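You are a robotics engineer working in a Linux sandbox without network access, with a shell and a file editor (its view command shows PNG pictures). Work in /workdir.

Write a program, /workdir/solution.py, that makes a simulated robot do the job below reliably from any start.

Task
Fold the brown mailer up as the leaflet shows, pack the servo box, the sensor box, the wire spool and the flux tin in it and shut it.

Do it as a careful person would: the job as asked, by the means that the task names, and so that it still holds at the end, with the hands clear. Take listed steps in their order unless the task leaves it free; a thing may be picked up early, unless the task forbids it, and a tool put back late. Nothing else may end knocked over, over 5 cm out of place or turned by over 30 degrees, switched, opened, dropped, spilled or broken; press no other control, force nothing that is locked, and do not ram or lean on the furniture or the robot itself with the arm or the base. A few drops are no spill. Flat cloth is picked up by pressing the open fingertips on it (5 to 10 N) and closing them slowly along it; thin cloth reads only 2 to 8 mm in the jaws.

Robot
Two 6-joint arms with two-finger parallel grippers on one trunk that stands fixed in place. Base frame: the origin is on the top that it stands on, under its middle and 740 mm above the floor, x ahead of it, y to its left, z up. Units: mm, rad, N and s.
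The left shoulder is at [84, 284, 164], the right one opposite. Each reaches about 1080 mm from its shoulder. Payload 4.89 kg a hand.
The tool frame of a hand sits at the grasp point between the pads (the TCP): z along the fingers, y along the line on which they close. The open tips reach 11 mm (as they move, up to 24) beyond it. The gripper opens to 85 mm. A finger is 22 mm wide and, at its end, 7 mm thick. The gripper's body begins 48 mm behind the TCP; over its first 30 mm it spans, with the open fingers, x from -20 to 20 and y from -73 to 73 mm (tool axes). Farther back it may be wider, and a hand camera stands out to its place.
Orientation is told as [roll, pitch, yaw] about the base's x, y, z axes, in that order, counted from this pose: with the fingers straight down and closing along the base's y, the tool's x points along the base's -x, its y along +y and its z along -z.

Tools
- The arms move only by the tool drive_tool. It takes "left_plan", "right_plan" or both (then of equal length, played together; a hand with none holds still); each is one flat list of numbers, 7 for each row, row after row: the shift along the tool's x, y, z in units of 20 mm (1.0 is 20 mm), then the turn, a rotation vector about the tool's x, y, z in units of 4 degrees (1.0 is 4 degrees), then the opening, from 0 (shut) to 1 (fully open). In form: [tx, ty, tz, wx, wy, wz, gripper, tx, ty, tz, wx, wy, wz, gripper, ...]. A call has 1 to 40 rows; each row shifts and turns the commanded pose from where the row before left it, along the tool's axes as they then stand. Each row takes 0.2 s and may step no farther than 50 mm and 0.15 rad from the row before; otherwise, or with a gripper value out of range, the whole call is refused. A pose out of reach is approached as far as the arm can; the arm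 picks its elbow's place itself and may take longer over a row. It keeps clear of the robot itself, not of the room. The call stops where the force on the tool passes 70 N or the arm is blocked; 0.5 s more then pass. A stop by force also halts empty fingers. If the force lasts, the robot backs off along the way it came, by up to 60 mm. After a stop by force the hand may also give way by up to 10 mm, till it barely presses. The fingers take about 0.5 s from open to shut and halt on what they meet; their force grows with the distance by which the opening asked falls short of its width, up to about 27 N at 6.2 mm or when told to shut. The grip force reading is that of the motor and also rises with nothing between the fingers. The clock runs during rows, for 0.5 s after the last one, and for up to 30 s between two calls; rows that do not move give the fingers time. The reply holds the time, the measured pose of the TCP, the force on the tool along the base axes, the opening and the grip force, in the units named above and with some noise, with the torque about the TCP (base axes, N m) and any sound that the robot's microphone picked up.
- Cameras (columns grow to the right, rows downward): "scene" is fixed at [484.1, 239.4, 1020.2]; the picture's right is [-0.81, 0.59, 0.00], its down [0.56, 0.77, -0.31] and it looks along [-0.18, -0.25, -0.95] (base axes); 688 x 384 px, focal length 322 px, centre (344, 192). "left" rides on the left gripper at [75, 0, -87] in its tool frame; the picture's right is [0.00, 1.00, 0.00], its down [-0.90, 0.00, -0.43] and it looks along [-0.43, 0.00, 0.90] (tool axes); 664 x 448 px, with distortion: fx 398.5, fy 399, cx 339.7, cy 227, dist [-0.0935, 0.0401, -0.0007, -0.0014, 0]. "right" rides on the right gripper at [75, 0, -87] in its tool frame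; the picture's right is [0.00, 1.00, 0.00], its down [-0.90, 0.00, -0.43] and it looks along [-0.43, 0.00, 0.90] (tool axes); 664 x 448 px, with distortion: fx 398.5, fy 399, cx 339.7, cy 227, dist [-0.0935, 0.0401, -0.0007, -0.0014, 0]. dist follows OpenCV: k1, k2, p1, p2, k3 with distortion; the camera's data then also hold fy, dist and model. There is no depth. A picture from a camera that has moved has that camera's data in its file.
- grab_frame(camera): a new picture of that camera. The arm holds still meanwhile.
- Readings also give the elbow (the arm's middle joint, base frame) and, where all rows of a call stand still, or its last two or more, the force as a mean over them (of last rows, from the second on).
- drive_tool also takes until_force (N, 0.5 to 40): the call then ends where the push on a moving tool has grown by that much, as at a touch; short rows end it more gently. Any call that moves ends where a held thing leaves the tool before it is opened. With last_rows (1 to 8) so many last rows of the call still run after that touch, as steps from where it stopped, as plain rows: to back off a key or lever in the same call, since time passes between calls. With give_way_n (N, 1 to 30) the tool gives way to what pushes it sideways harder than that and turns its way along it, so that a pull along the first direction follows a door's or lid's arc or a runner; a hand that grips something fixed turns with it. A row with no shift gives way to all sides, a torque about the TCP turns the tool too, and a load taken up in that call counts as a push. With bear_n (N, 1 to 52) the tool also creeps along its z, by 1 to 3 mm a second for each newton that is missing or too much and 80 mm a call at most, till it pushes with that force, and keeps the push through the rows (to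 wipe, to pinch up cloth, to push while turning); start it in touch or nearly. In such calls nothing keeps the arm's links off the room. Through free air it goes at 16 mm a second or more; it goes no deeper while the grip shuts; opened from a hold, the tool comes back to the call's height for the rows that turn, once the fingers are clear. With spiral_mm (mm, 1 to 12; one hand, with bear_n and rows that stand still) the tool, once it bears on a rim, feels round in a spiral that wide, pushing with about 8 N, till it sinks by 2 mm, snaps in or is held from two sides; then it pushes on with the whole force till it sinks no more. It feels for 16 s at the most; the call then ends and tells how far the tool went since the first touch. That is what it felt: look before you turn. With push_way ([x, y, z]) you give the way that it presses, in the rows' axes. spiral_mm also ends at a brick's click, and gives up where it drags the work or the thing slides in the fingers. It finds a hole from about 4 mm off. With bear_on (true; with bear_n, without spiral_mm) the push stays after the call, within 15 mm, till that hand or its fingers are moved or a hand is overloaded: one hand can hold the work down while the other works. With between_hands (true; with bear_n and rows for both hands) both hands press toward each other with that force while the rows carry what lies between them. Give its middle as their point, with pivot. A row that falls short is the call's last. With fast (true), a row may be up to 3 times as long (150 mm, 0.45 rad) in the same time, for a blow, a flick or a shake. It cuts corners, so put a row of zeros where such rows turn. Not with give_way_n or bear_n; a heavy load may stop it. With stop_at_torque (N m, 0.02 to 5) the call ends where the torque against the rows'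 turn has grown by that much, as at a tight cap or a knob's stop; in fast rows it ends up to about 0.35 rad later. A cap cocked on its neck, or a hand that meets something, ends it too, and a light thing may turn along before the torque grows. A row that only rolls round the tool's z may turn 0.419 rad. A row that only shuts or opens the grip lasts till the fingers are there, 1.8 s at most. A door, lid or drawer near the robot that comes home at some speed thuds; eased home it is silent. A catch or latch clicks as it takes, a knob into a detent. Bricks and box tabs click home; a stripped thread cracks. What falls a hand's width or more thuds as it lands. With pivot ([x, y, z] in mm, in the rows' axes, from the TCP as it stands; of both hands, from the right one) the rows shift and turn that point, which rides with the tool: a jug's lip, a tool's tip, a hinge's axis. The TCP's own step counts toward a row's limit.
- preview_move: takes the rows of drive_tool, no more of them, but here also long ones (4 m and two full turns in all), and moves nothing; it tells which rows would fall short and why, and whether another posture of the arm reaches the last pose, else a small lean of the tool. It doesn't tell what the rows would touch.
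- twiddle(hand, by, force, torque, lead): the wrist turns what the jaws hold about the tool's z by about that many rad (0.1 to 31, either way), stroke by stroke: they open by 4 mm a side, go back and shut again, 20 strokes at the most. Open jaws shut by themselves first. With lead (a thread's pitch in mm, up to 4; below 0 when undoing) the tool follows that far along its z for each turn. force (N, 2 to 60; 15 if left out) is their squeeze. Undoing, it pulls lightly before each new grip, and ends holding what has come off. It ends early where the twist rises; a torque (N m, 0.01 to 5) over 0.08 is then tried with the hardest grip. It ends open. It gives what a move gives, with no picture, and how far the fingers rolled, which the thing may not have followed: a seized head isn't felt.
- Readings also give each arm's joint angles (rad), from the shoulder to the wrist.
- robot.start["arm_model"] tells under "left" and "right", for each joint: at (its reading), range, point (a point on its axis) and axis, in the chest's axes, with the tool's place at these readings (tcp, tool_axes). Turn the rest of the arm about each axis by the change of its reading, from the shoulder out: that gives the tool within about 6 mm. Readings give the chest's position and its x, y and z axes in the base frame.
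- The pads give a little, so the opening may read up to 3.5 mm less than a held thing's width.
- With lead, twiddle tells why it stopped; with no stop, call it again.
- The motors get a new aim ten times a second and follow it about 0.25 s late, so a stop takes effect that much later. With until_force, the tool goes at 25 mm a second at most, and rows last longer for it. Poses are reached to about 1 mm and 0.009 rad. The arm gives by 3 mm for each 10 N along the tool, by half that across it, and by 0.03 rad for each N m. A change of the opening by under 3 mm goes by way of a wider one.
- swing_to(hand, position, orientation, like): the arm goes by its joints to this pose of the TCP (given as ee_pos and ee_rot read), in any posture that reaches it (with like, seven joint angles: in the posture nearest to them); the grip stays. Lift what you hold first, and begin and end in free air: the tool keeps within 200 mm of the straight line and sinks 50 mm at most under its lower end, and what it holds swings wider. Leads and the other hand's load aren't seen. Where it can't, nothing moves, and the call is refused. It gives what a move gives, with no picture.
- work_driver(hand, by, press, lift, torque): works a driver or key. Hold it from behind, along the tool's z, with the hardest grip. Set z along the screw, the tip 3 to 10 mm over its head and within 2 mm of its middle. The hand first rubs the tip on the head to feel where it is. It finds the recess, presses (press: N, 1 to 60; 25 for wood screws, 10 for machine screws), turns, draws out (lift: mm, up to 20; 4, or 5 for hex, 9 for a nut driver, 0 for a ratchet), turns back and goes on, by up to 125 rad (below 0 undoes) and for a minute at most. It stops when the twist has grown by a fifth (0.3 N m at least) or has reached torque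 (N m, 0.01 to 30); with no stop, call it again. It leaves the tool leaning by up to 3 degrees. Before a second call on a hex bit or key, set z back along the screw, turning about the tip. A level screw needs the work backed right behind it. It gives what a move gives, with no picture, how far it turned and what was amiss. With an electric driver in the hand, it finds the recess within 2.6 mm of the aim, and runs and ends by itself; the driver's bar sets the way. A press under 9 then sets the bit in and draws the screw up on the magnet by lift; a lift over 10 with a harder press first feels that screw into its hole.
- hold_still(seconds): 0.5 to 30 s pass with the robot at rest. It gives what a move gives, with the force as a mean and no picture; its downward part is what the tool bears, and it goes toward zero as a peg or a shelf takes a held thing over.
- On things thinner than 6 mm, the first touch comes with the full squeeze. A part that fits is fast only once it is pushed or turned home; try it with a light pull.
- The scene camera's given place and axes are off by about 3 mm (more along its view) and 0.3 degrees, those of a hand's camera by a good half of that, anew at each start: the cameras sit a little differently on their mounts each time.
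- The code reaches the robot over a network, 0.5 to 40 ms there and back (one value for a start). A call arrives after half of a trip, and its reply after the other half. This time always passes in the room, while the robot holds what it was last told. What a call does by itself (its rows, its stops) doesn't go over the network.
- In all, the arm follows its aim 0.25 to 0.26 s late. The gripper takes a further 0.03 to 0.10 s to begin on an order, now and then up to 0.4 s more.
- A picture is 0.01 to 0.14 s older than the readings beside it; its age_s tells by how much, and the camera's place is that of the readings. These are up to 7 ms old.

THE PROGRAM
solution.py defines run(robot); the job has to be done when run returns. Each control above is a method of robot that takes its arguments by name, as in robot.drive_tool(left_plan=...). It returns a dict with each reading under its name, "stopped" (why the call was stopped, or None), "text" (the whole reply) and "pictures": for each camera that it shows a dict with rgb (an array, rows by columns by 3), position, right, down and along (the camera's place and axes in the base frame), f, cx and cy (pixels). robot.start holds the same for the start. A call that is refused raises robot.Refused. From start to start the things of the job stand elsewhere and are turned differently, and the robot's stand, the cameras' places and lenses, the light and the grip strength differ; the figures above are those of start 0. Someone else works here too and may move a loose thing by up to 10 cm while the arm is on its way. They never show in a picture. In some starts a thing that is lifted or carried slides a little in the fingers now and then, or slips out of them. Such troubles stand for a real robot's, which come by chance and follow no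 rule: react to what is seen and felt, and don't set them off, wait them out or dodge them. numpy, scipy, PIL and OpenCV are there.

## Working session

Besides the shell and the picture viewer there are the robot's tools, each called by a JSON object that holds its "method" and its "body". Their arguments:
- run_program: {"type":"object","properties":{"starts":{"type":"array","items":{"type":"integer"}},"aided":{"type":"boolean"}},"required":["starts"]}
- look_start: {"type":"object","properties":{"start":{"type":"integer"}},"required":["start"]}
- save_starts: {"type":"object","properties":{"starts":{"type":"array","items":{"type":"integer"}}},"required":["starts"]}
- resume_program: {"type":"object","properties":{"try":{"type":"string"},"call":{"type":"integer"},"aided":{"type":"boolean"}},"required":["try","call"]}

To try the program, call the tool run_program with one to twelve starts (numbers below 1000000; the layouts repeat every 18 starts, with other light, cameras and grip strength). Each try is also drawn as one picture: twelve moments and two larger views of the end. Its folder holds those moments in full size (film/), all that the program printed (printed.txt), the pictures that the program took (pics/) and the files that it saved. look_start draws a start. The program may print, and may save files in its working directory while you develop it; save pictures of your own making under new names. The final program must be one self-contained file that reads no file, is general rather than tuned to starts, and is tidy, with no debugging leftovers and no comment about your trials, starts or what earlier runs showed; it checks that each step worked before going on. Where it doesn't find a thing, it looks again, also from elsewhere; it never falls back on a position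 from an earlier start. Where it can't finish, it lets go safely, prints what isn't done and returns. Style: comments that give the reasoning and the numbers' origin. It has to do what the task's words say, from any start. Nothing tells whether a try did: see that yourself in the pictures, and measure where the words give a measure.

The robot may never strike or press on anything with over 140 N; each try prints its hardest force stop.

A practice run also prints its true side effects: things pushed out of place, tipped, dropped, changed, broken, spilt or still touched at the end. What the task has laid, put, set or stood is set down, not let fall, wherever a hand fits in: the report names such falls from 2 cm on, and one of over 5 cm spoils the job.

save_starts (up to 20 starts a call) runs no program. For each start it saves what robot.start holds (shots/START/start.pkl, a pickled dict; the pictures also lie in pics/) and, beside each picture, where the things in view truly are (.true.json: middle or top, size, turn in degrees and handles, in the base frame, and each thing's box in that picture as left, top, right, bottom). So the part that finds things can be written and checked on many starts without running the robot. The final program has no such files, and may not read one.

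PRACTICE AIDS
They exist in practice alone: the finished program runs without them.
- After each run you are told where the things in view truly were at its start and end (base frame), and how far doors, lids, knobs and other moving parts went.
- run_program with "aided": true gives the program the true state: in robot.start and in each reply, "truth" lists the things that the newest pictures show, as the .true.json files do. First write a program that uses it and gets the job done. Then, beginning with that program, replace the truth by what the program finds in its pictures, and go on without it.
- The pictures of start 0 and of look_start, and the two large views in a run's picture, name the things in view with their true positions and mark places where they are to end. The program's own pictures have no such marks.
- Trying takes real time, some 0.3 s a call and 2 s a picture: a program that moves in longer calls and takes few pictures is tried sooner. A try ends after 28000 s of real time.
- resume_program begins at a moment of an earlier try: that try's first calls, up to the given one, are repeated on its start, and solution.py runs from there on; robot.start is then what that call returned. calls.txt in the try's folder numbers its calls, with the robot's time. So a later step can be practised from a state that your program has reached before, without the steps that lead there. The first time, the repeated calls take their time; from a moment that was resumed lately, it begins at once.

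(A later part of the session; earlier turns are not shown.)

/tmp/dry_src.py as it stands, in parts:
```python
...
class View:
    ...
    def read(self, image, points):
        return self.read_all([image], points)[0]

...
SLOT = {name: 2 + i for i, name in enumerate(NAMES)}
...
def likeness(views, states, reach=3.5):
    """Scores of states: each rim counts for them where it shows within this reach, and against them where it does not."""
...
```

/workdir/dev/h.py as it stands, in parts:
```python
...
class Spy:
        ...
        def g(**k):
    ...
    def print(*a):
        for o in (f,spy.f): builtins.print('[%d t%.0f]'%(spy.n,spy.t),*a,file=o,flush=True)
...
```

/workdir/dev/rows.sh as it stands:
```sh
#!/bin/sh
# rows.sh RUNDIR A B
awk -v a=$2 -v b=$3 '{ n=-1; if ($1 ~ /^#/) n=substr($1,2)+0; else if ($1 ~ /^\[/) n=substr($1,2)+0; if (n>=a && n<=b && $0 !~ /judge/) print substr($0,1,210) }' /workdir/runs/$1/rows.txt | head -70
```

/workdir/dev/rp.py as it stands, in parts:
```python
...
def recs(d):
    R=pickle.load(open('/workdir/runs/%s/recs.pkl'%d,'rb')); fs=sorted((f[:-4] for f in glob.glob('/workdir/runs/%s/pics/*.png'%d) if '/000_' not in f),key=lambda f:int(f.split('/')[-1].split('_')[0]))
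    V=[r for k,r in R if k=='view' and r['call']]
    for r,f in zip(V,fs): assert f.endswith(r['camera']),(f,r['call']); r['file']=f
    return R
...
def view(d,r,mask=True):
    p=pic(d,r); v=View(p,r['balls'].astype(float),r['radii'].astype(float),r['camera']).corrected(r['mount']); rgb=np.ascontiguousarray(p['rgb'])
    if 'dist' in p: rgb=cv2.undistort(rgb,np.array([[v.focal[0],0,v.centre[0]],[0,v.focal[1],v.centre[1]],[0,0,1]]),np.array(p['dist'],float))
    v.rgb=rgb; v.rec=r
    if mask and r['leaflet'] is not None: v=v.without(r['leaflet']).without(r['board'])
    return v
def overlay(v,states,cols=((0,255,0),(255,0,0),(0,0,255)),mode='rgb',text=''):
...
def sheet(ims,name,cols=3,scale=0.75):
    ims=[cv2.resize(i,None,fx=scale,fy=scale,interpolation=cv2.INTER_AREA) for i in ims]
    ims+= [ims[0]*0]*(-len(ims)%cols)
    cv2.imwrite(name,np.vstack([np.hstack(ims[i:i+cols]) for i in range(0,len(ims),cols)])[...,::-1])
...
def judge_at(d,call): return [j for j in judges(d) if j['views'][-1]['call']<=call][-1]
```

```bash
cd /workdir && cat src/56_fit.py; cat /tmp/dry_all.txt
```

```text
# ---------------------------------------------------------------------------- fitting the mailer
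# A state is x, y, one angle for each panel (that of the floor is the mailer's yaw), and for each
# camera the shift and the turn by which it sits otherwise on its mount than it is thought to.
NAMES = list(PANELS)
SLOT = {name: 2 + i for i, name in enumerate(NAMES)}
SHAPE = 2 + len(NAMES)
CAMERA_SLOTS = {camera: SHAPE + 6 * i + np.arange(6) for i, camera in enumerate(HANDS + ("scene",))}
CREASE_AXES = np.array([EZ if parent is None else (way[1], -way[0], 0) for parent, _, way, _ in PANELS.values()])
LABEL_CORNER = np.array([-220, -120])


def state_of(mailer):
    return np.r_[mailer.place, [mailer.folds[name] for name in NAMES[1:]], np.zeros(18)]


def mailer_of(state):
    return Mailer(*state[:3], {**FLAT, **dict(zip(NAMES[1:], state[3:]))})


def spreads(place, creases, hand_cameras=0.1, special=()):
    """Standard deviations for a state. Cameras are rated against the scene camera's 3 mm and 0.3 degrees."""
    spread = np.r_[place, place, place / 2.5, np.full(SHAPE - 3, creases),
                   np.outer([hand_cameras, hand_cameras, 1], [3, 3, 3, 0.3, 0.3, 0.3]).ravel()]
    for name, value in dict(special).items():
        spread[SLOT[name]] = value
    return spread


def panel_frames(states):
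    """The origins and axes that fold_up gives the panels, for an array of states."""
    axes = Rotation.from_rotvec((np.radians(states[:, 2:SHAPE, None]) * CREASE_AXES).reshape(-1, 3)).as_matrix()
    axes = axes.reshape(len(states), len(NAMES), 3, 3)
    origins = np.full(axes.shape[:3], CARD / 2)
    origins[:, 0, :2] = states[:, :2]
    for i, (parent, crease, _, _) in enumerate(PANELS.values()):
        if parent:
            j = NAMES.index(parent)
            axes[:, i] = axes[:, j] @ axes[:, i]
            origins[:, i] = origins[:, j] + (axes[:, j] - axes[:, i]) @ [*crease, 0]
    return origins, axes


def _labels():
    """Which panel each square mm of the blank belongs to."""
    points = np.stack(np.meshgrid(*[np.arange(n) + 0.5 for n in (440, 402)], [0], indexing="ij"), -1)[:, :, 0]
    points += [*LABEL_CORNER, CARD / 2]
    labels = np.full(points.shape[:2], -1, np.int8)
    for i, slab in enumerate(fold_up(FLAT).values()):
        labels[slab.distance(points) < 0] = i
    return labels


LABELS = _labels()


def label_at(x, y):
    return LABELS[(x - LABEL_CORNER[0]).clip(0, 439).astype(int), (y - LABEL_CORNER[1]).clip(0, 401).astype(int)]


class Spots:
    """Points on the panels, each with a way along its rim and one out over it."""

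    def __init__(self, rows):
        rows = np.array(rows, float)
        self.panel, self.cut = rows[:, 0].astype(int), rows[:, 7] > 0
        self.vectors = np.dstack([rows[:, 1:7].reshape(-1, 3, 2), np.zeros((len(rows), 3))])
        self.first = np.searchsorted(self.panel, np.arange(len(NAMES) + 1))

    def placed(self, origins, axes):
        """The points, both their ways and their panels' normals, for arrays of panel frames."""
        vectors = np.concatenate([self.vectors[a:b] @ np.swapaxes(axes[:, i, None], -1, -2)
                                  for i, (a, b) in enumerate(zip(self.first, self.first[1:]))], 1)
        return origins[:, self.panel] + vectors[:, :, 0], vectors[:, :, 1], vectors[:, :, 2], axes[..., 2][:, self.panel]


def _rim_spots(spacing):
    rows = []
    for i, (name, slab) in enumerate(fold_up(FLAT).items()):
        kin = [NAMES.index(other) for other in NAMES if PANELS[other][0] == name or PANELS[name][0] == other]
        for a, b, out in zip(slab.outline, np.roll(slab.outline, -1, 0), slab.normals):
            count = max(round(length(b - a) / spacing), 1)
            for x, y in a + np.outer((np.arange(count) + 0.5) / count, b - a):
                notch, tab = name == "front" and abs(x) < 14 and y < -100, abs(x) > INNER_END - 1 and 15 < abs(y) < 45
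                if not notch and not tab:
                    rows.append((i, x, y, *unit(b - a), *out, label_at(*([x, y] + 1.5 * out)) not in kin))
    return Spots(rows)


def _face_spots(spacing):
    grid = np.array(list(itertools.product(np.arange(-210, 211, spacing), np.arange(-105, 277, spacing))), float)
    return Spots([(i, x, y, 1, 0, 0, 1, 0) for i in range(len(NAMES)) for x, y in grid[label_at(*grid.T) == i]])


RIMS, FACES = _rim_spots(13.0), _face_spots(20)


def card_met(eye, points, origins, axes):
    """At what multiple of their distance the rays through some points first meet card (or infinity), for arrays of panel frames."""
    seen_from = np.einsum("bpi,bpij->jbp", eye - origins, axes).astype(np.float32)[:, :, None]
    ways = (points - eye).astype(np.float32) @ np.transpose(axes, (3, 0, 2, 1)).astype(np.float32)
    with np.errstate(divide="ignore", invalid="ignore"):
        share = np.nan_to_num(-seen_from[2] / ways[2]).clip(-9, 9)
    met = (label_at(*(seen_from[:2] + share * ways[:2])) == np.arange(len(NAMES))) & (share > 0)
    return np.where(met, share, np.inf).min(-1)


class Contest:
    """Within the mailer's outline card looks like card. So the rivals of a state are told from
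    it by those spots of their own that have moved and would stand out against the room."""

    def __init__(self, state, rivals):
        origins, axes = panel_frames(np.array([state, *rivals]))
        spots = FACES.placed(origins, axes)[0]
        moved = length(spots[1:] - spots[0]) > 15
        self.frames, self.spots, self.owners = (origins[:1], axes[:1]), spots[1:][moved], np.eye(len(rivals))[np.nonzero(moved)[0]]
        self.inset = self.spots + 8 * unit(spots[0].mean(0) - self.spots)

    def standing_out(self, eye):
        return np.isinf(card_met(eye, self.inset[None], *self.frames)[0])

    def doubts(self, eye, shown):
        """From 0 to 1 for each rival: how little a picture from there would tell about it."""
        return np.exp(-((self.standing_out(eye) & shown(self.spots)) @ self.owners) / 3)

    def refuted(self, view):
        brown, _, free = view.read_card(self.spots)
        seen = free * self.standing_out(view.eye)
        return seen * (1 - brown) @ self.owners > np.maximum(0.6 * seen @ self.owners, 1.8)


class Sighting:
    """How the rims lie before an eye, for arrays of panel frames: the outermost line of each, the way
    across it, and whether it shows against the room (clear) or as a cut edge against other card (inner)."""

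    def __init__(self, eye, origins, axes):
        points, along, out, normals = RIMS.placed(origins, axes)
        rays = points - eye
        self.range = length(rays)
        across = np.cross(along, rays / self.range[..., None])
        self.weight = length(across)
        self.across = across * (np.where(_dot(across, out) < 0, -1, 1) / (self.weight + 1e-9))[..., None]
        facing = _dot(normals, self.across)
        self.corner = points + normals * (CARD / 2 * np.sign(facing))[..., None]
        self.cut_width = CARD * np.abs(facing) * (_dot(out, rays) < 0)
        behind = (card_met(eye, self.corner + 3.5 * self.across, origins, axes) - 1) * self.range  # for a ray that just misses the rim
        self.clear = np.isinf(behind)
        self.inner = ~self.clear & (behind > -3) & RIMS.cut


def face_evidence(views, origins, axes):
    """How much of the card, in spots, lies on brown and how much on other colours."""
    points, _, _, normals = FACES.placed(origins, axes)
    on_brown = off_brown = 0
    for view in views:
        brown, _, free = view.read_card(points)
        seen = free * np.abs(_dot(normals, unit(points - view.eye)))
        on_brown, off_brown = on_brown + _dot(seen, brown), off_brown + _dot(seen, 1 - brown)
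    return on_brown, off_brown


def stray_share(views, state):
    on_brown, off_brown = face_evidence(views, *panel_frames(state[None]))
    return off_brown[0] / (on_brown[0] + off_brown[0] + 10)


def likeness(views, states, reach=3.5):
    """Scores of states: each rim counts for them where it shows within this reach, and against them where it does not."""
    frames = panel_frames(states)
    total = -1.5 * face_evidence(views, *frames)[1]
    for view in views:
        seen = Sighting(view.eye, *frames)
        inside, outside, middle = [view.read_card(seen.corner + by[..., None] * seen.across)
                                   for by in (np.array(-reach), np.array(reach), -seen.cut_width / 2)]
        signs = seen.clear * (inside[0] - outside[0] - 0.35) + seen.inner * (ramp(middle[1], 0.03, 0.13) - 0.4)
        total += (signs * seen.weight * np.minimum(inside[2], outside[2])).sum(1)
    return total


class Rims:
    """The rim spots for one state, and how they move for a unit of each of its numbers."""
    ERROR = 3.0  # mm for one spot; the errors along a rim go together, so it is set well above the scatter

    def __init__(self, state):
        origins, axes = panel_frames(state + 0.01 * np.eye(SHAPE + 1, len(state), -1))
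        points = RIMS.placed(origins, axes)[0]
        self.frames, self.points, self.motions = (origins[:1], axes[:1]), points[0], (points[1:] - points[0]) / 0.01

    def slopes(self, camera, eye, axes, across):
        """How far each spot seems to move across its rim for a unit of each number of the state."""
        slopes = np.zeros((SHAPE + 18, len(across)))
        slopes[:SHAPE] = _dot(self.motions, across)
        slopes[CAMERA_SLOTS[camera]] = -np.vstack([axes @ across.T, np.radians(axes @ np.cross(self.points - eye, across).T)])
        return slopes

    def promise(self, camera, eye, axes, shown):
        """The information that a picture from there would bring, if it showed these spots."""
        seen = Sighting(eye, *self.frames)
        slopes = self.slopes(camera, eye, axes, seen.across[0])
        return slopes * (shown * seen.weight[0] * (seen.clear[0] + 0.25 * seen.inner[0]) / self.ERROR ** 2) @ slopes.T

    def measure(self, view, reach):
        """The normal equations that pull the spots onto the nearest edges in a picture, and
        how much of the outline was found there and how much should have been."""
        seen = Sighting(view.eye, *self.frames)
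        use = np.flatnonzero(seen.clear[0] | seen.inner[0])
        clear, across, pixel = seen.clear[0, use], seen.across[0, use], np.median(seen.range) / view.focal[0]
        step = max(0.5, pixel / 2)
        offsets = np.arange(-3 - int(1.5 * reach / step), 4 + int(1.5 * reach / step)) * step
        middle = seen.corner[0, use] - across * (~clear * seen.cut_width[0, use] / 2)[:, None]
        brown, contrast, free = view.read_card(middle[:, None] + offsets[:, None] * across[:, None])
        signs, offsets = np.where(clear[:, None], brown[:, :-4] - brown[:, 4:], np.sqrt(contrast[:, 2:-2] / 0.2)), offsets[2:-2]
        peak = (signs * np.exp(-0.5 * (offsets / (1.5 * reach)) ** 2)).argmax(1)
        height = signs[np.arange(len(use)), peak]
        near = np.maximum(signs - 0.7 * height[:, None], 0) * (np.abs(offsets - offsets[peak, None]) < 4.1 * step)
        miss = near @ offsets / (near.sum(1) + 1e-9)
        shown = seen.weight[0, use] * (free.min(1) > 0.9)
        trust = ramp(height, 0.4, 0.65) / (1 + (miss / (0.6 * reach)) ** 2)
        weight = shown * trust * np.where(clear, 1, 0.4) / (self.ERROR ** 2 + (2 * pixel) ** 2)
        slopes = self.slopes(view.camera, view.eye, view.axes, seen.across[0])[:, use]
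        return (slopes * weight @ slopes.T, slopes @ (weight * miss),
                (shown * clear) @ np.column_stack([ramp(height, 0.3, 0.5), np.ones(len(use))]))


Fit = collections.namedtuple("Fit", "state information sigma match")


def sigmas(information):
    return np.sqrt(np.diag(np.linalg.inv(information)))


def refined(views, state, expected, spread, reaches=(6, 4, 2.5, 2)):
    """Gauss-Newton steps against a prior. A fit's match is the share of its outline that the pictures bear out."""
    for reach in reaches:
        rims = Rims(state)
        matrix, pull, found = map(sum, zip(*[rims.measure(view.corrected(state[CAMERA_SLOTS[view.camera]]), reach) for view in views]))
        matrix = matrix + np.diag(spread ** -2.0)
        state = state + np.linalg.solve(matrix, pull + (expected - state) / spread ** 2)
    return Fit(state, matrix, sigmas(matrix), (found[0] + 3) / (found[1] + 3))


PRIOR = 2.5  # a panel that is seen edge-on can gain about this much likeness by chance


def oddity(states, expected):
    """From 0 to 1: how far the folds of some states are from the expected ones."""
    return np.minimum(np.abs(states - expected)[..., 3:SHAPE].max(-1) / 40, 1)


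def scanned(views, state, name, limits):
    """The state with the best angle for one crease; a panel that hangs on it may turn along or keep its direction."""
    slot, options = SLOT[name], []
    child = [SLOT[other] for other in NAMES if PANELS[other][0] == name and PANELS[other][2] == PANELS[name][2]]
    lever = length(Rims(state).motions[slot]).max()  # mm for a degree
    for angle in np.r_[state[slot], np.arange(limits[name][0], limits[name][1] + 1, 5 / lever)]:
        options.append(state.copy())
        options[-1][slot] = angle
        if child and NAMES[child[0] - 2] in limits and abs(angle - state[slot]) < 25:
            options.append(options[-1].copy())
            options[-1][child] -= angle - state[slot]
    options = np.array(options)
    return options[np.argmax(likeness(views, options) - PRIOR * oddity(options, state))]


def fitted(views, guesses, limits, spread):
    """The best fit that starts from one of some guessed states. The creases in limits are searched over
    their whole ranges, all else only within the prior's spread."""
    fits = []
    for guess in guesses:
        fast = [SLOT[name] for name in held_fast(mailer_of(guess).folds)]
        loose = [name for name in NAMES if name in limits and SLOT[name] not in fast]
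        guess, own_spread = guess.copy(), spread.copy()
        guess[fast], own_spread[fast] = 90, 0.05
        state = guess.copy()
        state[:3] = refined(views, guess, guess, spreads(spread[0], 0.01), (8, 5)).state[:3]
        for name in loose * min(len(loose), 2):
            state = scanned(views, state, name, limits)
        searched = np.isin(np.arange(len(state)), [SLOT[name] for name in loose])
        fits.append(refined(views, state, np.where(searched, state, guess), own_spread))
    states = np.array([fit.state for fit in fits])
    return fits[np.argmax(likeness(views, states, 2.5) - PRIOR * oddity(states, guesses[0]))]


def borne_out(views, fit, match):
    return fit.match > match and stray_share(views, fit.state) < 0.15


def refitted(views, wider_views, fit, guesses, limits, spread):
    """A fit that the pictures do not bear out is weighed against two others: that a panel of the long
    chain was knocked, and that someone has moved the mailer. They have to be clearly better."""
    knocked = {name: fit.state[SLOT[name]] + np.array([-28, 20]) for name in ("back", "lid", "tuck")}
    loose, far = spread.copy(), np.r_[10, 10, 4, spread[3:]]
    loose[[SLOT[name] for name in knocked]] = 12
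    fits = [fit, fitted(views, [fit.state], {**knocked, **limits}, loose),
            fitted(views, [relocated(wider_views, guess, 120, 24) for guess in guesses[:2]], limits, far)]
    scores = likeness(wider_views, np.array([fit.state for fit in fits]), 4.5)
    return fits[np.argmax(np.where([True] + [other.match > 0.62 for other in fits[1:]], scores - [0, 4, 6], -np.inf))]


def relocated(views, state, reach, swivel):
    """The state at the place, within so many mm and degrees, where the mailer best fits the pictures."""
    def states(places):
        return np.column_stack([places, np.tile(state[3:], (len(places), 1))])

    steps = np.arange(-reach, reach + 1, 12.0)
    places = state[:3] + np.array(list(itertools.product(steps, steps, np.arange(-swivel, swivel + 1, 8.0))))
    spots = FACES.placed(*panel_frames(states(np.zeros((1, 3)))))[0][0, ::2]
    scores = np.zeros(len(places))
    for some, view in itertools.product(np.array_split(np.arange(len(places)), len(places) // 500 + 1), views):
        scores[some] += view.read((view.brown - 0.7) * view.free, placed(places[some], spots)[0]).sum(1)
    starts = []
    for _ in range(3):
        starts.append(places[scores.argmax()])
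        scores[length((places - starts[-1]) * [1, 1, 2]) < 30] = -np.inf
    return states(max((climb(lambda p: likeness(views, states(p), 7.0), start, (6, 6, 3), 2) for start in starts),
                      key=lambda found: found[1])[0][None])[0]
```

```bash
cd /workdir && cat /tmp/dry_all.txt; ls -la /tmp/dry_*.txt | head -30; awk '/fold the right wing/{f=1} f' runs/048_start47/log.txt | head -40 | cut -c1-200; dev/rows.sh 048_start47 622 640 | cut -c1-220
```

```text
-rw-r--r-- 1 agent agent 1593 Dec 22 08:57 /tmp/dry_0.txt
-rw-r--r-- 1 agent agent 1967 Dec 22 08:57 /tmp/dry_1.txt
-rw-r--r-- 1 agent agent 1653 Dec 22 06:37 /tmp/dry_10.txt
-rw-r--r-- 1 agent agent 1705 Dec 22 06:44 /tmp/dry_11.txt
-rw-r--r-- 1 agent agent 1543 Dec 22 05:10 /tmp/dry_12.txt
-rw-r--r-- 1 agent agent 1822 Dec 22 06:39 /tmp/dry_14.txt
-rw-r--r-- 1 agent agent 1797 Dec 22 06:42 /tmp/dry_15.txt
-rw-r--r-- 1 agent agent 2121 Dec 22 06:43 /tmp/dry_16.txt
-rw-r--r-- 1 agent agent 2162 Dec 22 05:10 /tmp/dry_17.txt
-rw-r--r-- 1 agent agent    0 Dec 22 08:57 /tmp/dry_2.txt
-rw-r--r-- 1 agent agent    0 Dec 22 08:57 /tmp/dry_3.txt
-rw-r--r-- 1 agent agent 1641 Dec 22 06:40 /tmp/dry_31.txt
-rw-r--r-- 1 agent agent 1656 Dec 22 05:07 /tmp/dry_5.txt
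-rw-r--r-- 1 agent agent 1988 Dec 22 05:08 /tmp/dry_6.txt
-rw-r--r-- 1 agent agent 1844 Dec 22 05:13 /tmp/dry_7.txt
-rw-r--r-- 1 agent agent 1690 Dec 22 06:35 /tmp/dry_8.txt
-rw-r--r-- 1 agent agent 1641 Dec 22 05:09 /tmp/dry_9.txt
-rw-r--r-- 1 agent agent    0 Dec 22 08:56 /tmp/dry_all.txt
[628 t1302] fold the right wing
[629 t1303] (the right hand met more than 8 N)
[634 t1312]       judge [634] left match 0.96 stray 0.00 sig [1.1 0.8 0.6] [9.9] 0.1s
[636 t1313]       judge [634, 636] left match 0.96 stray 0.00 sig [0.8 0.7 0.4] [9.5] 0.2s
[638 t1318]       judge [634, 636, 638] left match 0.96 stray 0.00 sig [0.6 0.6 0.4] [9.6] 0.2s
[638 t1318]     look err [-2.2  0.3  0.2] w+=0(+117) BAD
[638 t1318]   slide right clamp [300.8  51.4  -2.8] [ 580.8 -396.6   -2.8] 33
[641 t1333]     glance m0.98 s0.01 moved [-1.2 -0.7 -0.2] err [-3.3 -0.4  0.1]  
[654 t1367]     glance m0.87 s0.03 moved [1.9 2.3 0.3] err [ 1.  -3.2  0.5] w+=0(+117) BAD
[660 t1375]     glance m1.00 s0.00 moved [-0.6  0.1 -0.1] err [ 0.3 -3.2  0.4] w+=0(+117) BAD
[661 t1375]   prepared right [-136.5  114.5  128. ] [ 42.3 -23.5 -87.5] hold (array([ 33.8, 119.5, 191.9]), array([ 25.9, -10.1, -96.1])) cpu 107 real 3255 mem 247
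[661 t1375] fold the left wing
[668 t1400]       judge [668] right match 0.89 stray 0.00 sig [0.8 0.8 0.5] [3.6] 0.1s
[668 t1400]     look err [ 0.1 -0.9  0.5] w+=0(+117) w-=94(-1) BAD
[668 t1400]   slide right clamp [ 582.1 -391.9   -2.5] [ 526.1 -279.9  297.5] 6
[674 t1410]     glance m0.82 s0.01 moved [ 2.9 -2.8 -0.1] err [ 3.2 -2.6  0.4] w+=0(+117) BAD
[685 t1427]     glance m0.91 s0.04 moved [ 1.4  3.  -0.2] err [ 0.1 -1.8 -0.7] w+=0(+117) BAD
[694 t1440]     glance m0.88 s0.00 moved [0.4 0.1 0.2] err [ 0.2 -1.4  0.5]  
[695 t1440]   prepared right [  0.  119.  189.9] [  0.   -9.  -99.6] hold (array([-106.8,    0. ,   73.5]), array([ 50. ,  -0. , -86.6])) cpu 110 real 3394 mem 247
[695 t1440] bend the tuck flap
[704 t1465]       judge [704] right match 0.86 stray 0.00 sig [0.8 0.8 0.5] [5.1, 4.2] 0.3s
[704 t1465]     look err [ 2.3 -0.6 -0.1] lid=-25(+0) tuck=59(-1) 
[710 t1472]     glance m0.92 s0.04 moved [-0.6 -0.1  0.2] err [-0.5  0.3  0.1]  
[719 t1484]     glance m0.83 s0.00 moved [ 0.4 -0.8 -0. ] err [-0.1 -0.6  0.1]  
[720 t1484]   prepared right [  0.  125.3 212.9] [   0.    0. -100.] hold (array([-106.8,    0. ,   73.5]), array([ 50. ,  -0. , -86.6])) cpu 112 real 3514 mem 247
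[720 t1484] tuck the lid in
[740 t1530]     might_be [ True  True  True] calls 6
[743 t1534]       judge [742] right match 0.79 stray 0.00 sig [1.4 1.1 0.6] [2.8, 7.4] 1.3s
[743 t1534]     look err [-1.4 -2.5  0.1] lid=54(+4) tuck=60(+1) w+=-9(+126) BAD
[745 t1538]     glance m0.82 s0.00 moved [ 0.5 -0.7 -0.1] err [-0.6 -2.4 -0. ] w+=-9(+126) BAD
[755 t1552]     glance m0.98 s0.00 moved [ 0.3 -0.1  0. ] err [-1.2 -1.7  0. ] w+=-9(+126) BAD
[756 t1552]   prepared right [ -0.  -44.4 138.5] [ -0.   21.7 -97.6] hold (array([-104.8,    0. ,   75.2]), array([ 37.5,  -0. , -92.7])) cpu 114 real 3698 mem 247
[756 t1552] tuck the lid in
[778 t1596]     might_be [ True  True False] calls 6
[781 t1600]       judge [780] right match 0.77 stray 0.01 sig [0.8 1.  0.5] [3.1, 9.6] 1.3s
[781 t1600]     look err [-1.8 -1.5 -0.1] lid=90(-45) tuck=89(-14) w+=-24(+141) BAD
[783 t1608]     glance m0.93 s0.03 moved [ 0.4 -0.5  0. ] err [-1.2 -1.3 -0.1] lid=90(-45) tuck=89(-14) w+=-24(+141) BAD
[792 t1622]     glance m0.63 s0.11 moved [ 0.  -2.3 -0. ] err [-1.  -1.5 -0.2] lid=89(-47) tuck=90(-14) w+=-23(+140) BAD
[793 t1622]   prepared right [ 25.  -24.1 148.7] [   0.    0. -100.] hold (array([-106.8,    0. ,   73.5]), array([ 50. ,  -0. , -86.6])) cpu 117 real 3832 mem 247
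[793 t1622] tuck the lid in
 #623 l t1293 [-39.4 122.7 203.4] F [-0.   0.1  0. ] w48.3  H [ 0.2 -0.2 -0.2] [2.1 1.7] -0   
 #624 l t1295 [-39.5 121.  189.2] F [ 0.   0.2 -0. ] w48.3  H [0.4 1.4 0.3] [2.1 1.7] -0   
 #625 l t1297 [-39.5 121.1 189.2] F [0.3 0.2 0.1] w2.7 tuck=24 H [ 0.3 -0.6 -0.2] [2.1 0.7] -0   
 #626 r t1302 [154.  146.7 182.1] F [-0.7  0.1  0.4] w0.0  H [ 0.6  0.  -0.1] [2.1 1.7] -0   
[627 t1302]     glance m1.00 s0.00 moved [ 1.1  1.9 -0.3] err [-1.1  0.2  0. ]  
[628 t1302]   prepared right [129.8 118.4 130. ] [-42.3 -23.6 -87.5] hold (array([-40. , 120. , 189.7]), array([  0. , -11. , -99.4])) cpu 96 real 3095 mem 247
[628 t1302] fold the right wing
 #629 r t1303 [148.3 143.7 173. ] F [-0.5 -0.4  0.3] w0.0  H [ 0.2  0.1 -0.3] [ 1.1 -0.2] -0  stopped in row 1 (right hand): the force on the tool changed by as much as was asked; the commanded pose now l 
[629 t1303] (the right hand met more than 8 N)
 #630 l t1305 [-41.2 119.1 189.5] F [-0.2  0.  -0.1] w48.4  H [ 0.7 -1.  -0.8] [ 1.1 -0.2] -0   
 #631 l t1306 [-41.4 120.9 204. ] F [0.1 0.6 0.6] w48.4  H [0.1 0.1 0.4] [ 1.1 -0.2] -0   
 #632 l t1307 [-42.2 130.8 293.4] F [ 0.2  0.2 -0.7] w48.4  H [0.7 0.6 0.5] [ 1.1 -0.2] -0   
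 #633 l t1312 [ -1.3 128.2 322.9] F [ 0.  -0.1  0.1] w48.4  H [-0.5  0.1 -1. ] [ 1.1 -0.2] -0   
 #635 l t1313 [ -2.5 126.1 323.8] F [-0.1 -0.3  0.3] w48.4  H [-0.4 -0.2 -0.3] [ 2.3 -0.5] -0   
 #637 l t1318 [-74.6 120.8 316.1] F [-0.4 -0.   0.1] w48.4  H [0.6 0.2 0.3] [ 2.3 -0.5] -0   
[638 t1318]     look err [-2.2  0.3  0.2] w+=0(+117) BAD
[638 t1318]   slide right clamp [300.8  51.4  -2.8] [ 580.8 -396.6   -2.8] 33
 #639 l t1327 [-69.6 124.  540.2] F [-0.   0.3 -0.2] w48.4  H [-0.3 -1.  -0.1] [ 2.2 -0.3] -0   
 #640 r t1333 [-87.3   1.5 152.1] F [-0.4 -0.5 -0.2] w36.2  H [-0.8  0.4  0.3] [ 2.2 -0.3] -0   
```

```bash
cd /workdir && grep -n "^629\|^ *629" runs/048_start47/calls.txt | cut -c1-600; python3 - <<'E'
exec(open('/workdir/dev/rp.py').read())
d='048_start47'; j=judge_at(d,638); V=[view(d,r) for r in j['views']]
sheet([overlay(v,[j['truth'],j['state']]) for v in V],'/tmp/a.png')
k=SLOT['wing',1]
for a in (0,20,60,93,117):
    s=j['state'].copy(); s[k]=a; print(a,[round(float(likeness([v],s[None],2.5)[0]),1) for v in V],[round(float(likeness([v],s[None],3.5)[0]),1) for v in V])
print([g[k] for g in j['guesses']])
E
```

```text
629:629 1303.3 s drive_tool
0 [28.3, 28.7, -4.0] [31.9, 31.9, 1.0]
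20 [28.3, 28.7, -4.0] [31.9, 31.9, 1.0]
60 [28.4, 28.8, -4.0] [32.0, 31.9, 1.0]
93 [30.4, 29.6, -4.0] [33.3, 32.5, 1.0]
117 [30.9, 30.4, -4.0] [34.4, 33.4, 1.0]
[np.float64(-1.002385155176234), np.float64(93.0)]
```

View /tmp/a.png

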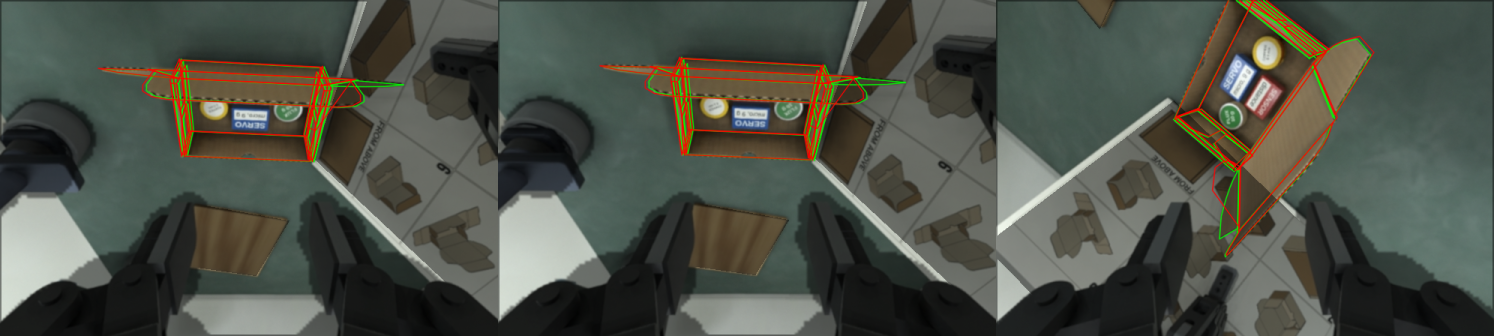

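```bash
cd /workdir && cat src/52_view.py | sed -n 1,95p; sed -n 1,60p src/30_mailer.py | grep -n "class Slab" -A45 | head -70; grep -h "room " runs/048_*/log.txt | cut -c1-230
```

```text
# ---------------------------------------------------------------------------- pictures
MAST_BALLS = np.vstack([MAST_FOOT, [(*(POLE_START + t * POLE_WAY), POLE_RADIUS) for t in np.arange(0, 1100, 22.0)]])


def ramp(values, low, high):
    return np.clip((values - low) / (high - low), 0, 1)


def hidden(eye, rays, balls, radii):
    """Which unit rays from an eye meet one of the balls. Those round the eye itself are left out."""
    offsets = balls - eye
    far = length(offsets) > radii + 14
    return (rays @ offsets[far].T > np.sqrt(_dot(offsets, offsets) - np.minimum(radii, length(offsets)) ** 2 + 1e-6)[far]).any(-1)


class View:
    """A picture without its lens's distortion and its colour cast, sorted by colour.

    Colours are told by two logarithmic ratios, which do not change with brightness. Against the robot's own
    grey parts, green over red and blue over green read about (0.16, -0.04) on the table and
    (-0.15, -0.22) on card; the packing board is a little richer than card."""

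    def __init__(self, picture, balls, radii, camera):
        self.camera, self.eye = camera, np.array(picture["position"], float)
        self.axes = np.array([picture[name] for name in ("right", "down", "along")], float)
        self.focal = np.array([picture["f"], picture.get("fy", picture["f"])], float)
        self.centre = np.array([picture["cx"], picture["cy"]]) - 0.5
        rgb = np.ascontiguousarray(picture["rgb"][..., :3])
        if "dist" in picture:
            lens = np.array([[self.focal[0], 0, self.centre[0]], [0, self.focal[1], self.centre[1]], [0, 0, 1]])
            rgb = cv2.undistort(rgb, lens, np.array(picture["dist"], float))
        self.size = rgb.shape[1::-1]
        balls, radii = np.vstack([balls, MAST_BALLS[:, :3]]), np.r_[radii, MAST_BALLS[:, 3]]
        rays = self.rays(4)
        self.free = 1 - self.enlarged(hidden(self.eye, rays, balls, radii + 4))
        self.free[[0, 1, -2, -1]], self.free[:, [0, 1, -2, -1]] = 0, 0
        logs = np.log(cv2.GaussianBlur(rgb.astype(np.float32), (0, 0), 0.8) + 4)
        ratios = np.diff(logs, axis=2)
        grey = self.enlarged(hidden(self.eye, rays, balls[:-len(MAST_BALLS)], 0.55 * radii[:-len(MAST_BALLS)])) > 0.5
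        self.ratios = ratios - (np.median(ratios[grey], 0) if grey.sum() > 300 else 0)
        self.light = logs.mean(2) - 4
        a, b = self.ratios[..., 0], self.ratios[..., 1]
        warmth, off_hue = -0.56 * a - 0.83 * b, np.abs(0.83 * a - 0.56 * b)
        self.brown = ramp(warmth, 0.07, 0.19) * ramp(off_hue - 0.25 * warmth, 0.14, 0.06) * ramp(warmth, 0.85, 0.7)
        self.green = ramp(a, 0.05, 0.11) * ramp(b - 0.5 * a, 0.04, -0.02)
        # Cut edges show their flutes, so they stand out from the card behind them by contrast.
        mean, square = [cv2.GaussianBlur(self.light ** power, (0, 0), np.clip(1.1 * self.focal[0] / self.eye[2], 1.2, 3))
                        for power in (1, 2)]
        self.contrast = np.sqrt(np.abs(square - mean ** 2))

    def corrected(self, offset):
        """This view with its camera shifted (mm) and turned (degrees), both in its own axes."""
        view = copy.copy(self)
        view.eye, view.axes = self.eye + offset[:3] @ self.axes, self.axes @ turn(offset[3:] @ self.axes, 1).T
        return view

    def rays(self, step):
        """Unit rays through the middles of blocks of pixels."""
        columns, rows = [(np.arange(n // step) + 0.5) * n / (n // step) - 0.5 for n in self.size]
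        pixels = (np.stack(np.meshgrid(columns, rows), -1) - self.centre) / self.focal
        return unit(pixels @ self.axes[:2] + self.axes[2])

    def enlarged(self, blocks):
        return cv2.resize(blocks.astype(np.float32), self.size)

    def project(self, points):
        local = (points - self.eye) @ self.axes.T
        return local[..., :2] / np.maximum(local[..., 2:], 1e-2) * self.focal + self.centre

    def read_all(self, images, points):
        """The values of some images where these points appear, 0 outside of them."""
        pixels = self.project(points).clip(-9, 4000).astype(np.float32)
        count = pixels[..., 0].size
        rows = np.resize(pixels, (count // 1000 + 1, 1000, 2))
        return [cv2.remap(image.astype(np.float32, copy=False), rows, None, cv2.INTER_LINEAR).ravel()[:count].reshape(pixels.shape[:-1])
                for image in images]

    def read(self, image, points):
        return self.read_all([image], points)[0]

    def read_card(self, points):
        return self.read_all([self.brown, self.contrast, self.free], points)

    def outline(self, points):
        """The hull of some points' images, for OpenCV's drawing with 4 bits of fraction."""
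        return cv2.convexHull(np.round(16 * self.project(points).clip(-4000, 4000)).astype(np.int32))

    def without(self, points):
        """This view, but for what the hull of these points hides."""
        view = copy.copy(self)
        if ((points - self.eye) @ self.axes[2]).min() > 1:
            view.free = cv2.fillConvexPoly(self.free.copy(), self.outline(points), 0, shift=4)
        return view

3:class Slab:
4-    """A convex outline in the x-y plane of a frame, so thick to either side."""
5-
6-    def __init__(self, origin, axes, outline, half):
7-        self.origin, self.axes, self.half = np.asarray(origin, float), axes, half
8-        self.outline = np.asarray(outline, float)
9-        edges = np.roll(self.outline, -1, 0) - self.outline
10-        normals = unit(edges[:, ::-1] * [1, -1])
11-        if normals[0] @ (self.outline[0] - self.outline.mean(0)) < 0:
12-            normals = -normals
13-        self.normals, self.offsets = normals, _dot(normals, self.outline)
14-        facing = np.vstack([axes[:, 2], normals @ axes[:, :2].T])
15-        self.planes = np.column_stack([facing, facing @ self.origin + np.r_[0, self.offsets]])
16-
17-    def at(self, x, y, z=0.0):
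18-        return self.origin + self.axes @ [x, y, z]
19-
20-    def corners(self, z=0.0):
21-        return self.origin + self.outline @ self.axes[:, :2].T + z * self.axes[:, 2]
22-
23-    def grown(self, by):
24-        return Slab(self.origin, self.axes, self.outline + by * (self.normals + np.roll(self.normals, 1, 0)), self.half + by)
25-
26-    def distance(self, points):
27-        heights = self.planes[:, :3] @ points.reshape(-1, 3).T - self.planes[:, 3:]
28-        beside, above = heights[1:].max(0), np.abs(heights[0]) - self.half
29-        outside = np.sqrt(np.maximum(beside, 0) ** 2 + np.maximum(above, 0) ** 2)
30-        return (outside + np.minimum(np.maximum(beside, above), 0)).reshape(points.shape[:-1])
31-
32-
33-def rectangle(x0, x1, y0, y1):
34-    return [(x0, y0), (x1, y0), (x1, y1), (x0, y1)]
35-
36-
37-def slab_gap(slabs, centres, radii):
38-    distance = np.full(centres.shape[:-1], 1e3)
39-    for slab in slabs:
40-        distance = np.minimum(distance, slab.distance(centres))
41-    return (distance - radii).min(-1)
42-
43-
44-# The blank, as measured in the hand cameras' pictures. Its frame has the origin under the
45-# middle of the floor panel, x along the long side and y toward the lid.
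46-CARD = 3.0
47-WALL_Y, SIDE_X, EAR_X, WING_X = 56.4, 93.2, 90.0, 82.0
48-WALL_HEIGHT = 58.1
[0 t0]     room True table [ 10. -70.] 2 leaflet [-175.1 -103.4] 91 [] board [235. 250.] 80 [(array([234., 256.]), -99.0)] blank [ 325. -150.   95.]
[7 t17]     room True table [  0. -70.] 0 leaflet [-177.  -102.5] 90 [] board [235. 255.] 80 [(array([234., 256.]), -99.0)] blank [ 325. -150.   95.]
[0 t0]     room False table [-10. -80.] 0 leaflet [-200.5  -32.5] 92 [] board [270. 365.] 168 [(array([273., 366.]), -10.0)] blank [300. -85.  60.]
[7 t21]     room True table [  0. -80.] -0 leaflet [-192.6  -38.3] 90 [] board [270. 365.] 168 [(array([273., 366.]), -10.0)] blank [300. -85.  60.]
[0 t0]     room True table [-60. -80.] 0 leaflet [-228.   -87.5] 76 [] board [120. 230.] 100 [(array([120., 240.]), 99.0)] blank [210. -95.  65.]
[7 t16]     room True table [-60. -80.] 0 leaflet [-226.5  -82.5] 76 [(array([-231.,  -79.]), 78.0)] board [120. 235.] 100 [(array([120., 240.]), 99.0)] blank [210. -90.  65.]
[0 t0]     room True table [ 220. -100.] 45 leaflet [383.6  26.1] -40 [(array([367.,  27.]), -37.0)] board [ 420. -555.] 24 [(array([ 414., -552.]), 24.0)] blank [  15. -240.    5.]
[7 t15]     room True table [ 220. -100.] 45 leaflet [372.5  22.5] -37 [(array([367.,  27.]), -37.0)] board [ 415. -550.] 24 [(array([ 414., -552.]), 24.0)] blank [  15. -240.    5.]
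[0 t0]     room True table [ 220. -100.] 45 leaflet [349.7  62.2] -44 [(array([341.,  66.]), -41.0)] board [ 450. -440.] 88 [(array([ 449., -437.]), 87.0)] blank [  20. -200.  -25.]
[7 t17]     room True table [ 230. -100.] 44 leaflet [345.2  58.5] -42 [(array([341.,  66.]), -41.0)] board [ 450. -440.] 88 [(array([ 449., -437.]), 87.0)] blank [  20. -200.  -25.]
[0 t0]     room True table [340.  30.] 0 leaflet [524.6 136.7] -100 [(array([528., 144.]), -100.0)] board [ 255. -310.] 164 [(array([ 254., -313.]), 166.0)] blank [125.  80. -85.]
[7 t13]     room True table [340.  30.] 0 leaflet [528.1 141.3] -97 [(array([528., 144.]), -100.0)] board [ 255. -310.] 164 [(array([ 254., -313.]), 166.0)] blank [125.  80. -85.]
[0 t0]     room True table [230. -90.] 45 leaflet [381.1  43.6] -58 [(array([361.,  45.]), -56.0)] board [ 380. -535.] 76 [(array([ 376., -535.]), 73.0)] blank [  60. -200.  -65.]
[7 t15]     room True table [230. -90.] 45 leaflet [366.4  43.9] -56 [(array([361.,  45.]), -56.0)] board [ 375. -535.] 72 [(array([ 376., -535.]), 73.0)] blank [  60. -200.  -65.]
[0 t0]     room True table [220. -90.] 45 leaflet [411.1  96.1] -44 [(array([352.,  60.]), -32.0)] board [ 405. -560.] 148 [(array([ 406., -560.]), 148.0)] blank [  30. -200.  -15.]
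[7 t17]     room True table [220. -90.] 45 leaflet [356.1  53.6] -29 [(array([352.,  60.]), -32.0)] board [ 405. -560.] 148 [(array([ 406., -560.]), 148.0)] blank [  35. -205.  -15.]
[0 t0]     room True table [350.  30.] 0 leaflet [527.1 116.7] -85 [(array([527., 122.]), -86.0)] board [ 265. -380.] 152 [(array([ 264., -382.]), -29.0)] blank [145. -40. -95.]
[7 t14]     room True table [340.  20.] 0 leaflet [525.5 117.5] -85 [(array([527., 122.]), -86.0)] board [ 265. -380.] 152 [(array([ 264., -382.]), -29.0)] blank [145. -40. -95.]
[0 t0]     room True table [230. -90.] 45 leaflet [373.6  58.6] -44 [(array([367.,  54.]), -42.0)] board [ 375. -480.] 128 [(array([ 368., -481.]), 127.0)] blank [  30. -210.  -40.]
[7 t18]     room True table [230. -90.] 45 leaflet [367.5  55. ] -43 [(array([367.,  54.]), -42.0)] board [ 370. -480.] 128 [(array([ 368., -481.]), 127.0)] blank [  30. -215.  -40.]
```

```bash
cd /workdir && grep "] (" runs/048_start47/log.txt | cut -c1-250; grep -n "stopped" runs/048_start47/rows.txt | grep -v "as much as\|left the tool" | cut -c1-260; python3 - <<'E'
exec(open('/workdir/dev/rp.py').read())
R=recs('048_start47')
last=None
for k,r in R:
    if k=='view':
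        for t in r['truth']:
            if 'leaflet' in t['name']:
                c=(np.round(t['centre']).tolist(),t['yaw'])
                if c!=last: print(r['call'],t); last=c
E
cat /tmp/dry_all.txt
```

```text
[122 t296] (the mailer does not look as it did)
[141 t327] (the left arm was stopped: stopped in row 2 (right hand): the force on the tool passed its limit at 70 N (the readings are from after the stop); the commanded pose is now the measured one)
[187 t404] (the left arm was stopped: stopped in row 3 (right hand): the force on the tool passed its limit at 70 N (the readings are from after the stop); the commanded pose is now the measured one)
[250 t522] (the mailer does not look as it did)
[451 t972] (the right arm was stopped: stopped in row 6 (right hand): the force on the tool passed its limit at 70 N (the readings are from after the stop); the commanded pose is now the measured one)
[455 t980] (the right arm was stopped: stopped in row 4 (right hand): the force on the tool passed its limit at 82 N (the readings are from after the stop); the commanded pose is now the measured one)
[539 t1146]   brought out [ 195.9 -353.8  159.9] [ 302.6 -256.6  223.8] ('left', (-90, 30, 50), 70)
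[577 t1208] (the flux tin is not in the fingers)
[586 t1226] (the flux tin is gone)
[629 t1303] (the right hand met more than 8 N)
154: #141 l t327 [ -50.8 -123.4   24.6] F [0.3 0.1 0.8] w0.0 lid=-22 H [0.6 0.6 5.9] [-0.   2.8] 0  stopped in row 2 (right hand): the force on the tool passed its limit at 70 N (the readings are from after the 
155:[141 t327] (the left arm was stopped: stopped in row 2 (right hand): the force on the tool passed its limit at 70 N (the readings are from after the stop); the commanded pose is now the measured one)
202: #187 l t404 [ -55.6 -117.3   24. ] F [-0.2 -0.1  0.1] w0.0  H [0.2 0.2 0.5] [-1.6  7.4] -2  stopped in row 3 (right hand): the force on the tool passed its limit at 70 N (the readings are from after the 
203:[187 t404] (the left arm was stopped: stopped in row 3 (right hand): the force on the tool passed its limit at 70 N (the readings are from after the stop); the commanded pose is now the measured one)
483: #451 r t972 [ -45.7 -215.2  249.6] F [-0.9  1.5  3.8] w56.1  H [0.3 0.2 0. ] [0.5 2.7] -0  stopped in row 6 (right hand): the force on the tool passed its limit at 70 N (the readings are from after the 
484:[451 t972] (the right arm was stopped: stopped in row 6 (right hand): the force on the tool passed its limit at 70 N (the readings are from after the stop); the commanded pose is now the measured one)
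489: #455 r t980 [ -50.4 -134.2  247.5] F [-0.2  2.3  8.5] w75.7  H [-0.7 -0.  -0.3] [ 0.8 76.2] 4  stopped in row 4 (right hand): the force on the tool passed its limit at 82 N (the readings are from after the 
490:[455 t980] (the right arm was stopped: stopped in row 4 (right hand): the force on the tool passed its limit at 82 N (the readings are from after the stop); the commanded pose is now the measured one)
0 {'name': 'mailer leaflet', 'centre': [528.0, 144.0, 133.0], 'size': [420.0, 193.0, 265.0], 'yaw': -100.0, 'tilt': 0, 'foot_top_z': [0.0, 265.0]}
453 {'name': 'mailer leaflet', 'centre': [499.0, 126.0, 133.0], 'size': [420.0, 193.0, 265.0], 'yaw': -106.0, 'tilt': 0, 'foot_top_z': [0.0, 265.0]}
457 {'name': 'mailer leaflet', 'centre': [415.0, 153.0, 133.0], 'size': [420.0, 193.0, 265.0], 'yaw': -109.0, 'tilt': 0, 'foot_top_z': [0.0, 265.0]}
627 {'name': 'mailer leaflet', 'centre': [516.0, 138.0, 133.0], 'size': [420.0, 193.0, 265.0], 'yaw': -94.0, 'tilt': 0, 'foot_top_z': [0.0, 265.0]}
634 {'name': 'mailer leaflet', 'centre': [517.0, 138.0, 133.0], 'size': [420.0, 193.0, 265.0], 'yaw': -94.0, 'tilt': 0, 'foot_top_z': [0.0, 265.0]}
781 {'name': 'mailer leaflet', 'centre': [521.0, 136.0, 133.0], 'size': [420.0, 193.0, 265.0], 'yaw': -94.0, 'tilt': 0, 'foot_top_z': [0.0, 265.0]}
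```

```bash
cd /workdir && dev/rows.sh 048_start47 131 142 | cut -c1-150;  dev/rows.sh 048_start47 181 188 | cut -c1-150; dev/rows.sh 048_start47 443 452 | cut -c1-170; ls runs/048_start47/; cat /tmp/dry_all.txt
```

```text
 #131 r t311 [-49.8   3.6  23.8] F [ 9.6  0.8 32.1] w56.8  H [-0.7  0.4  0.2] [0.8 0.7] 0   
 #132 l t317 [ -51.6 -130.9   91.8] F [-0.2  0.2 -0.4] w0.0  H [ 8.2  0.3 32.1] [-0.2  0.7] 0   
[133 t317]     glance m1.00 s0.00 moved [-0.1  0.  -0.1] err [ 0.1 -0.8 -0.1]  
[134 t317]   prepared left [ -50.1 -105.9   69.3] [-20.8  -0.  -97.8] hold (array([-49.5,   2.6,  25.2]), array([-22.4, -12.9, -96.6])) cpu 32 real 71
[134 t317] start the front wall
 #135 l t319 [ -50.7 -132.4   30.9] F [ 0.6 -0.  -0.1] w0.0  H [ 8.4  0.7 32.1] [-0.1  0.8] 0   
 #136 l t321 [ -50.8 -132.1   24.2] F [-0.8 -0.4  3.7] w0.0  H [ 6.8 -0.2 32.2] [-0.1  0.8] 0   
 #137 l t322 [ -50.5 -126.3   23.9] F [-0.9 -1.9  3.7] w0.0  H [ 7.5  0.1 31.4] [-0.1  0.8] 0   
 #138 l t324 [ -50.2 -124.9   24.1] F [ 2.3 -4.6  3.5] w0.0  H [ 7.7  0.3 31.6] [-0.1  0.8] 0   
 #139 l t325 [ -50.3 -124.7   24.1] F [ 1.9 -8.3  3.9] w0.0  H [ 8.6  1.2 31.4] [-0.1  0.8] 0   
 #140 l t326 [ -50.5 -124.1   24.2] F [ -1.8 -13.7   5.5] w0.0  H [ 7.   0.3 31.1] [-0.1  0.8] 0   
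 #141 l t327 [ -50.8 -123.4   24.6] F [0.3 0.1 0.8] w0.0 lid=-22 H [0.6 0.6 5.9] [-0.   2.8] 0  stopped in row 2 (right hand): the force on the tool p
[141 t327] (the left arm was stopped: stopped in row 2 (right hand): the force on the tool passed its limit at 70 N (the readings are from after the s
 #142 l t328 [ -48.1 -123.9   42. ] F [ 0.4 -0.   0.6] w0.0  H [ 0.2 -0.   4.9] [-0.   2.8] 0   
 #181 l t397 [ -54.7 -119.7   23.8] F [-1.1 -4.4  5.4] w0.0  H [ 3.3 -0.1 31.4] [-1.7  4.4] -1   
 #182 l t398 [ -54.7 -119.5   23.8] F [ -1.7 -11.4   6.2] w0.0  H [ 2.6 -0.  31.4] [-1.7  4.4] -1   
 #183 l t400 [ -54.8 -119.4   23.8] F [  1.2 -12.3   5.2] w0.0  H [ 3.   0.3 31.7] [-1.7  4.4] -1   
 #184 l t401 [ -55.3 -118.8   24.1] F [  0.5 -12.9   2.3] w0.0 o-=0 H [ 2.7  1.6 31.1] [-2.6  5.5] -1   
 #185 l t402 [ -55.4 -118.7   24.1] F [  0.3 -12.5   2.2] w0.0  H [ 2.4  1.7 31.3] [-2.6  5.5] -1   
 #186 l t403 [ -55.5 -118.5   24.1] F [  0.7 -15.7   5.6] w0.0  H [ 3.7  1.5 29.9] [-2.6  5.5] -1   
 #187 l t404 [ -55.6 -117.3   24. ] F [-0.2 -0.1  0.1] w0.0  H [0.2 0.2 0.5] [-1.6  7.4] -2  stopped in row 3 (right hand): the force on the tool pass
[187 t404] (the left arm was stopped: stopped in row 3 (right hand): the force on the tool passed its limit at 70 N (the readings are from after the s
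 #188 l t406 [ -55.5 -117.5   41.9] F [-0.1 -0.2  0.5] w0.0  H [ 1.1 -0.2  5. ] [-2.5  8.5] -2   
 #443 l t955 [-28.1 -57.1  52.4] F [0.3 0.1 0.1] w26.0  H [-0.4 -0.5  0.7] [0.5 1.9] -0   
 #444 l t957 [-28.  -57.   52.6] F [-0.1  0.1  1. ] w2.9 front=89 t-=93 i-=85 H [ 0.4  0.4 -1.2] [ 0.8 -0.3] -0   
 #445 l t963 [136.1 178.2  53.4] F [ 0.4 -1.  -0.4] w2.9  H [0.5 0.1 0.4] [123.6 116.2] -165   
 #446 l t964 [136.3 178.5  52.4] F [0.5 0.2 1.2] w2.9  H [ 0.3 -0.1  0.3] [123.6 116.2] -165   
 #447 l t966 [-27.9 -54.2  52.4] F [-0.1  0.1  0.2] w26.1  H [-0.2 -0.8  0. ] [0.5 2.7] -0   
 #448 l t967 [-27.7 -55.4  65.7] F [ 0.1  0.1 -1. ] w26.1  H [-0.5  0.3  0.4] [0.5 2.7] -0   
 #449 l t968 [-28.7 -55.3 149.7] F [-0.3  0.1 -0.4] w26.1  H [0.3 0.2 0.2] [0.5 2.7] -0   
 #450 l t970 [  72.  -151.3  234.8] F [-0.1  0.5  0.1] w26.1 o+=0 H [0.7 0.4 0.3] [0.5 2.7] -0   
 #451 r t972 [ -45.7 -215.2  249.6] F [-0.9  1.5  3.8] w56.1  H [0.3 0.2 0. ] [0.5 2.7] -0  stopped in row 6 (right hand): the force on the tool passed its limit at 70 N 
[451 t972] (the right arm was stopped: stopped in row 6 (right hand): the force on the tool passed its limit at 70 N (the readings are from after the stop); the commanded
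 #452 l t975 [ 13.3  14.5 334.8] F [-0.   0.5  0.1] w26.1  H [-0.7  0.9  5.1] [0.5 2.7] -0   
calls.txt
film
film.png
log.txt
pics
printed.txt
recs.pkl
rows.txt
solution.py
```

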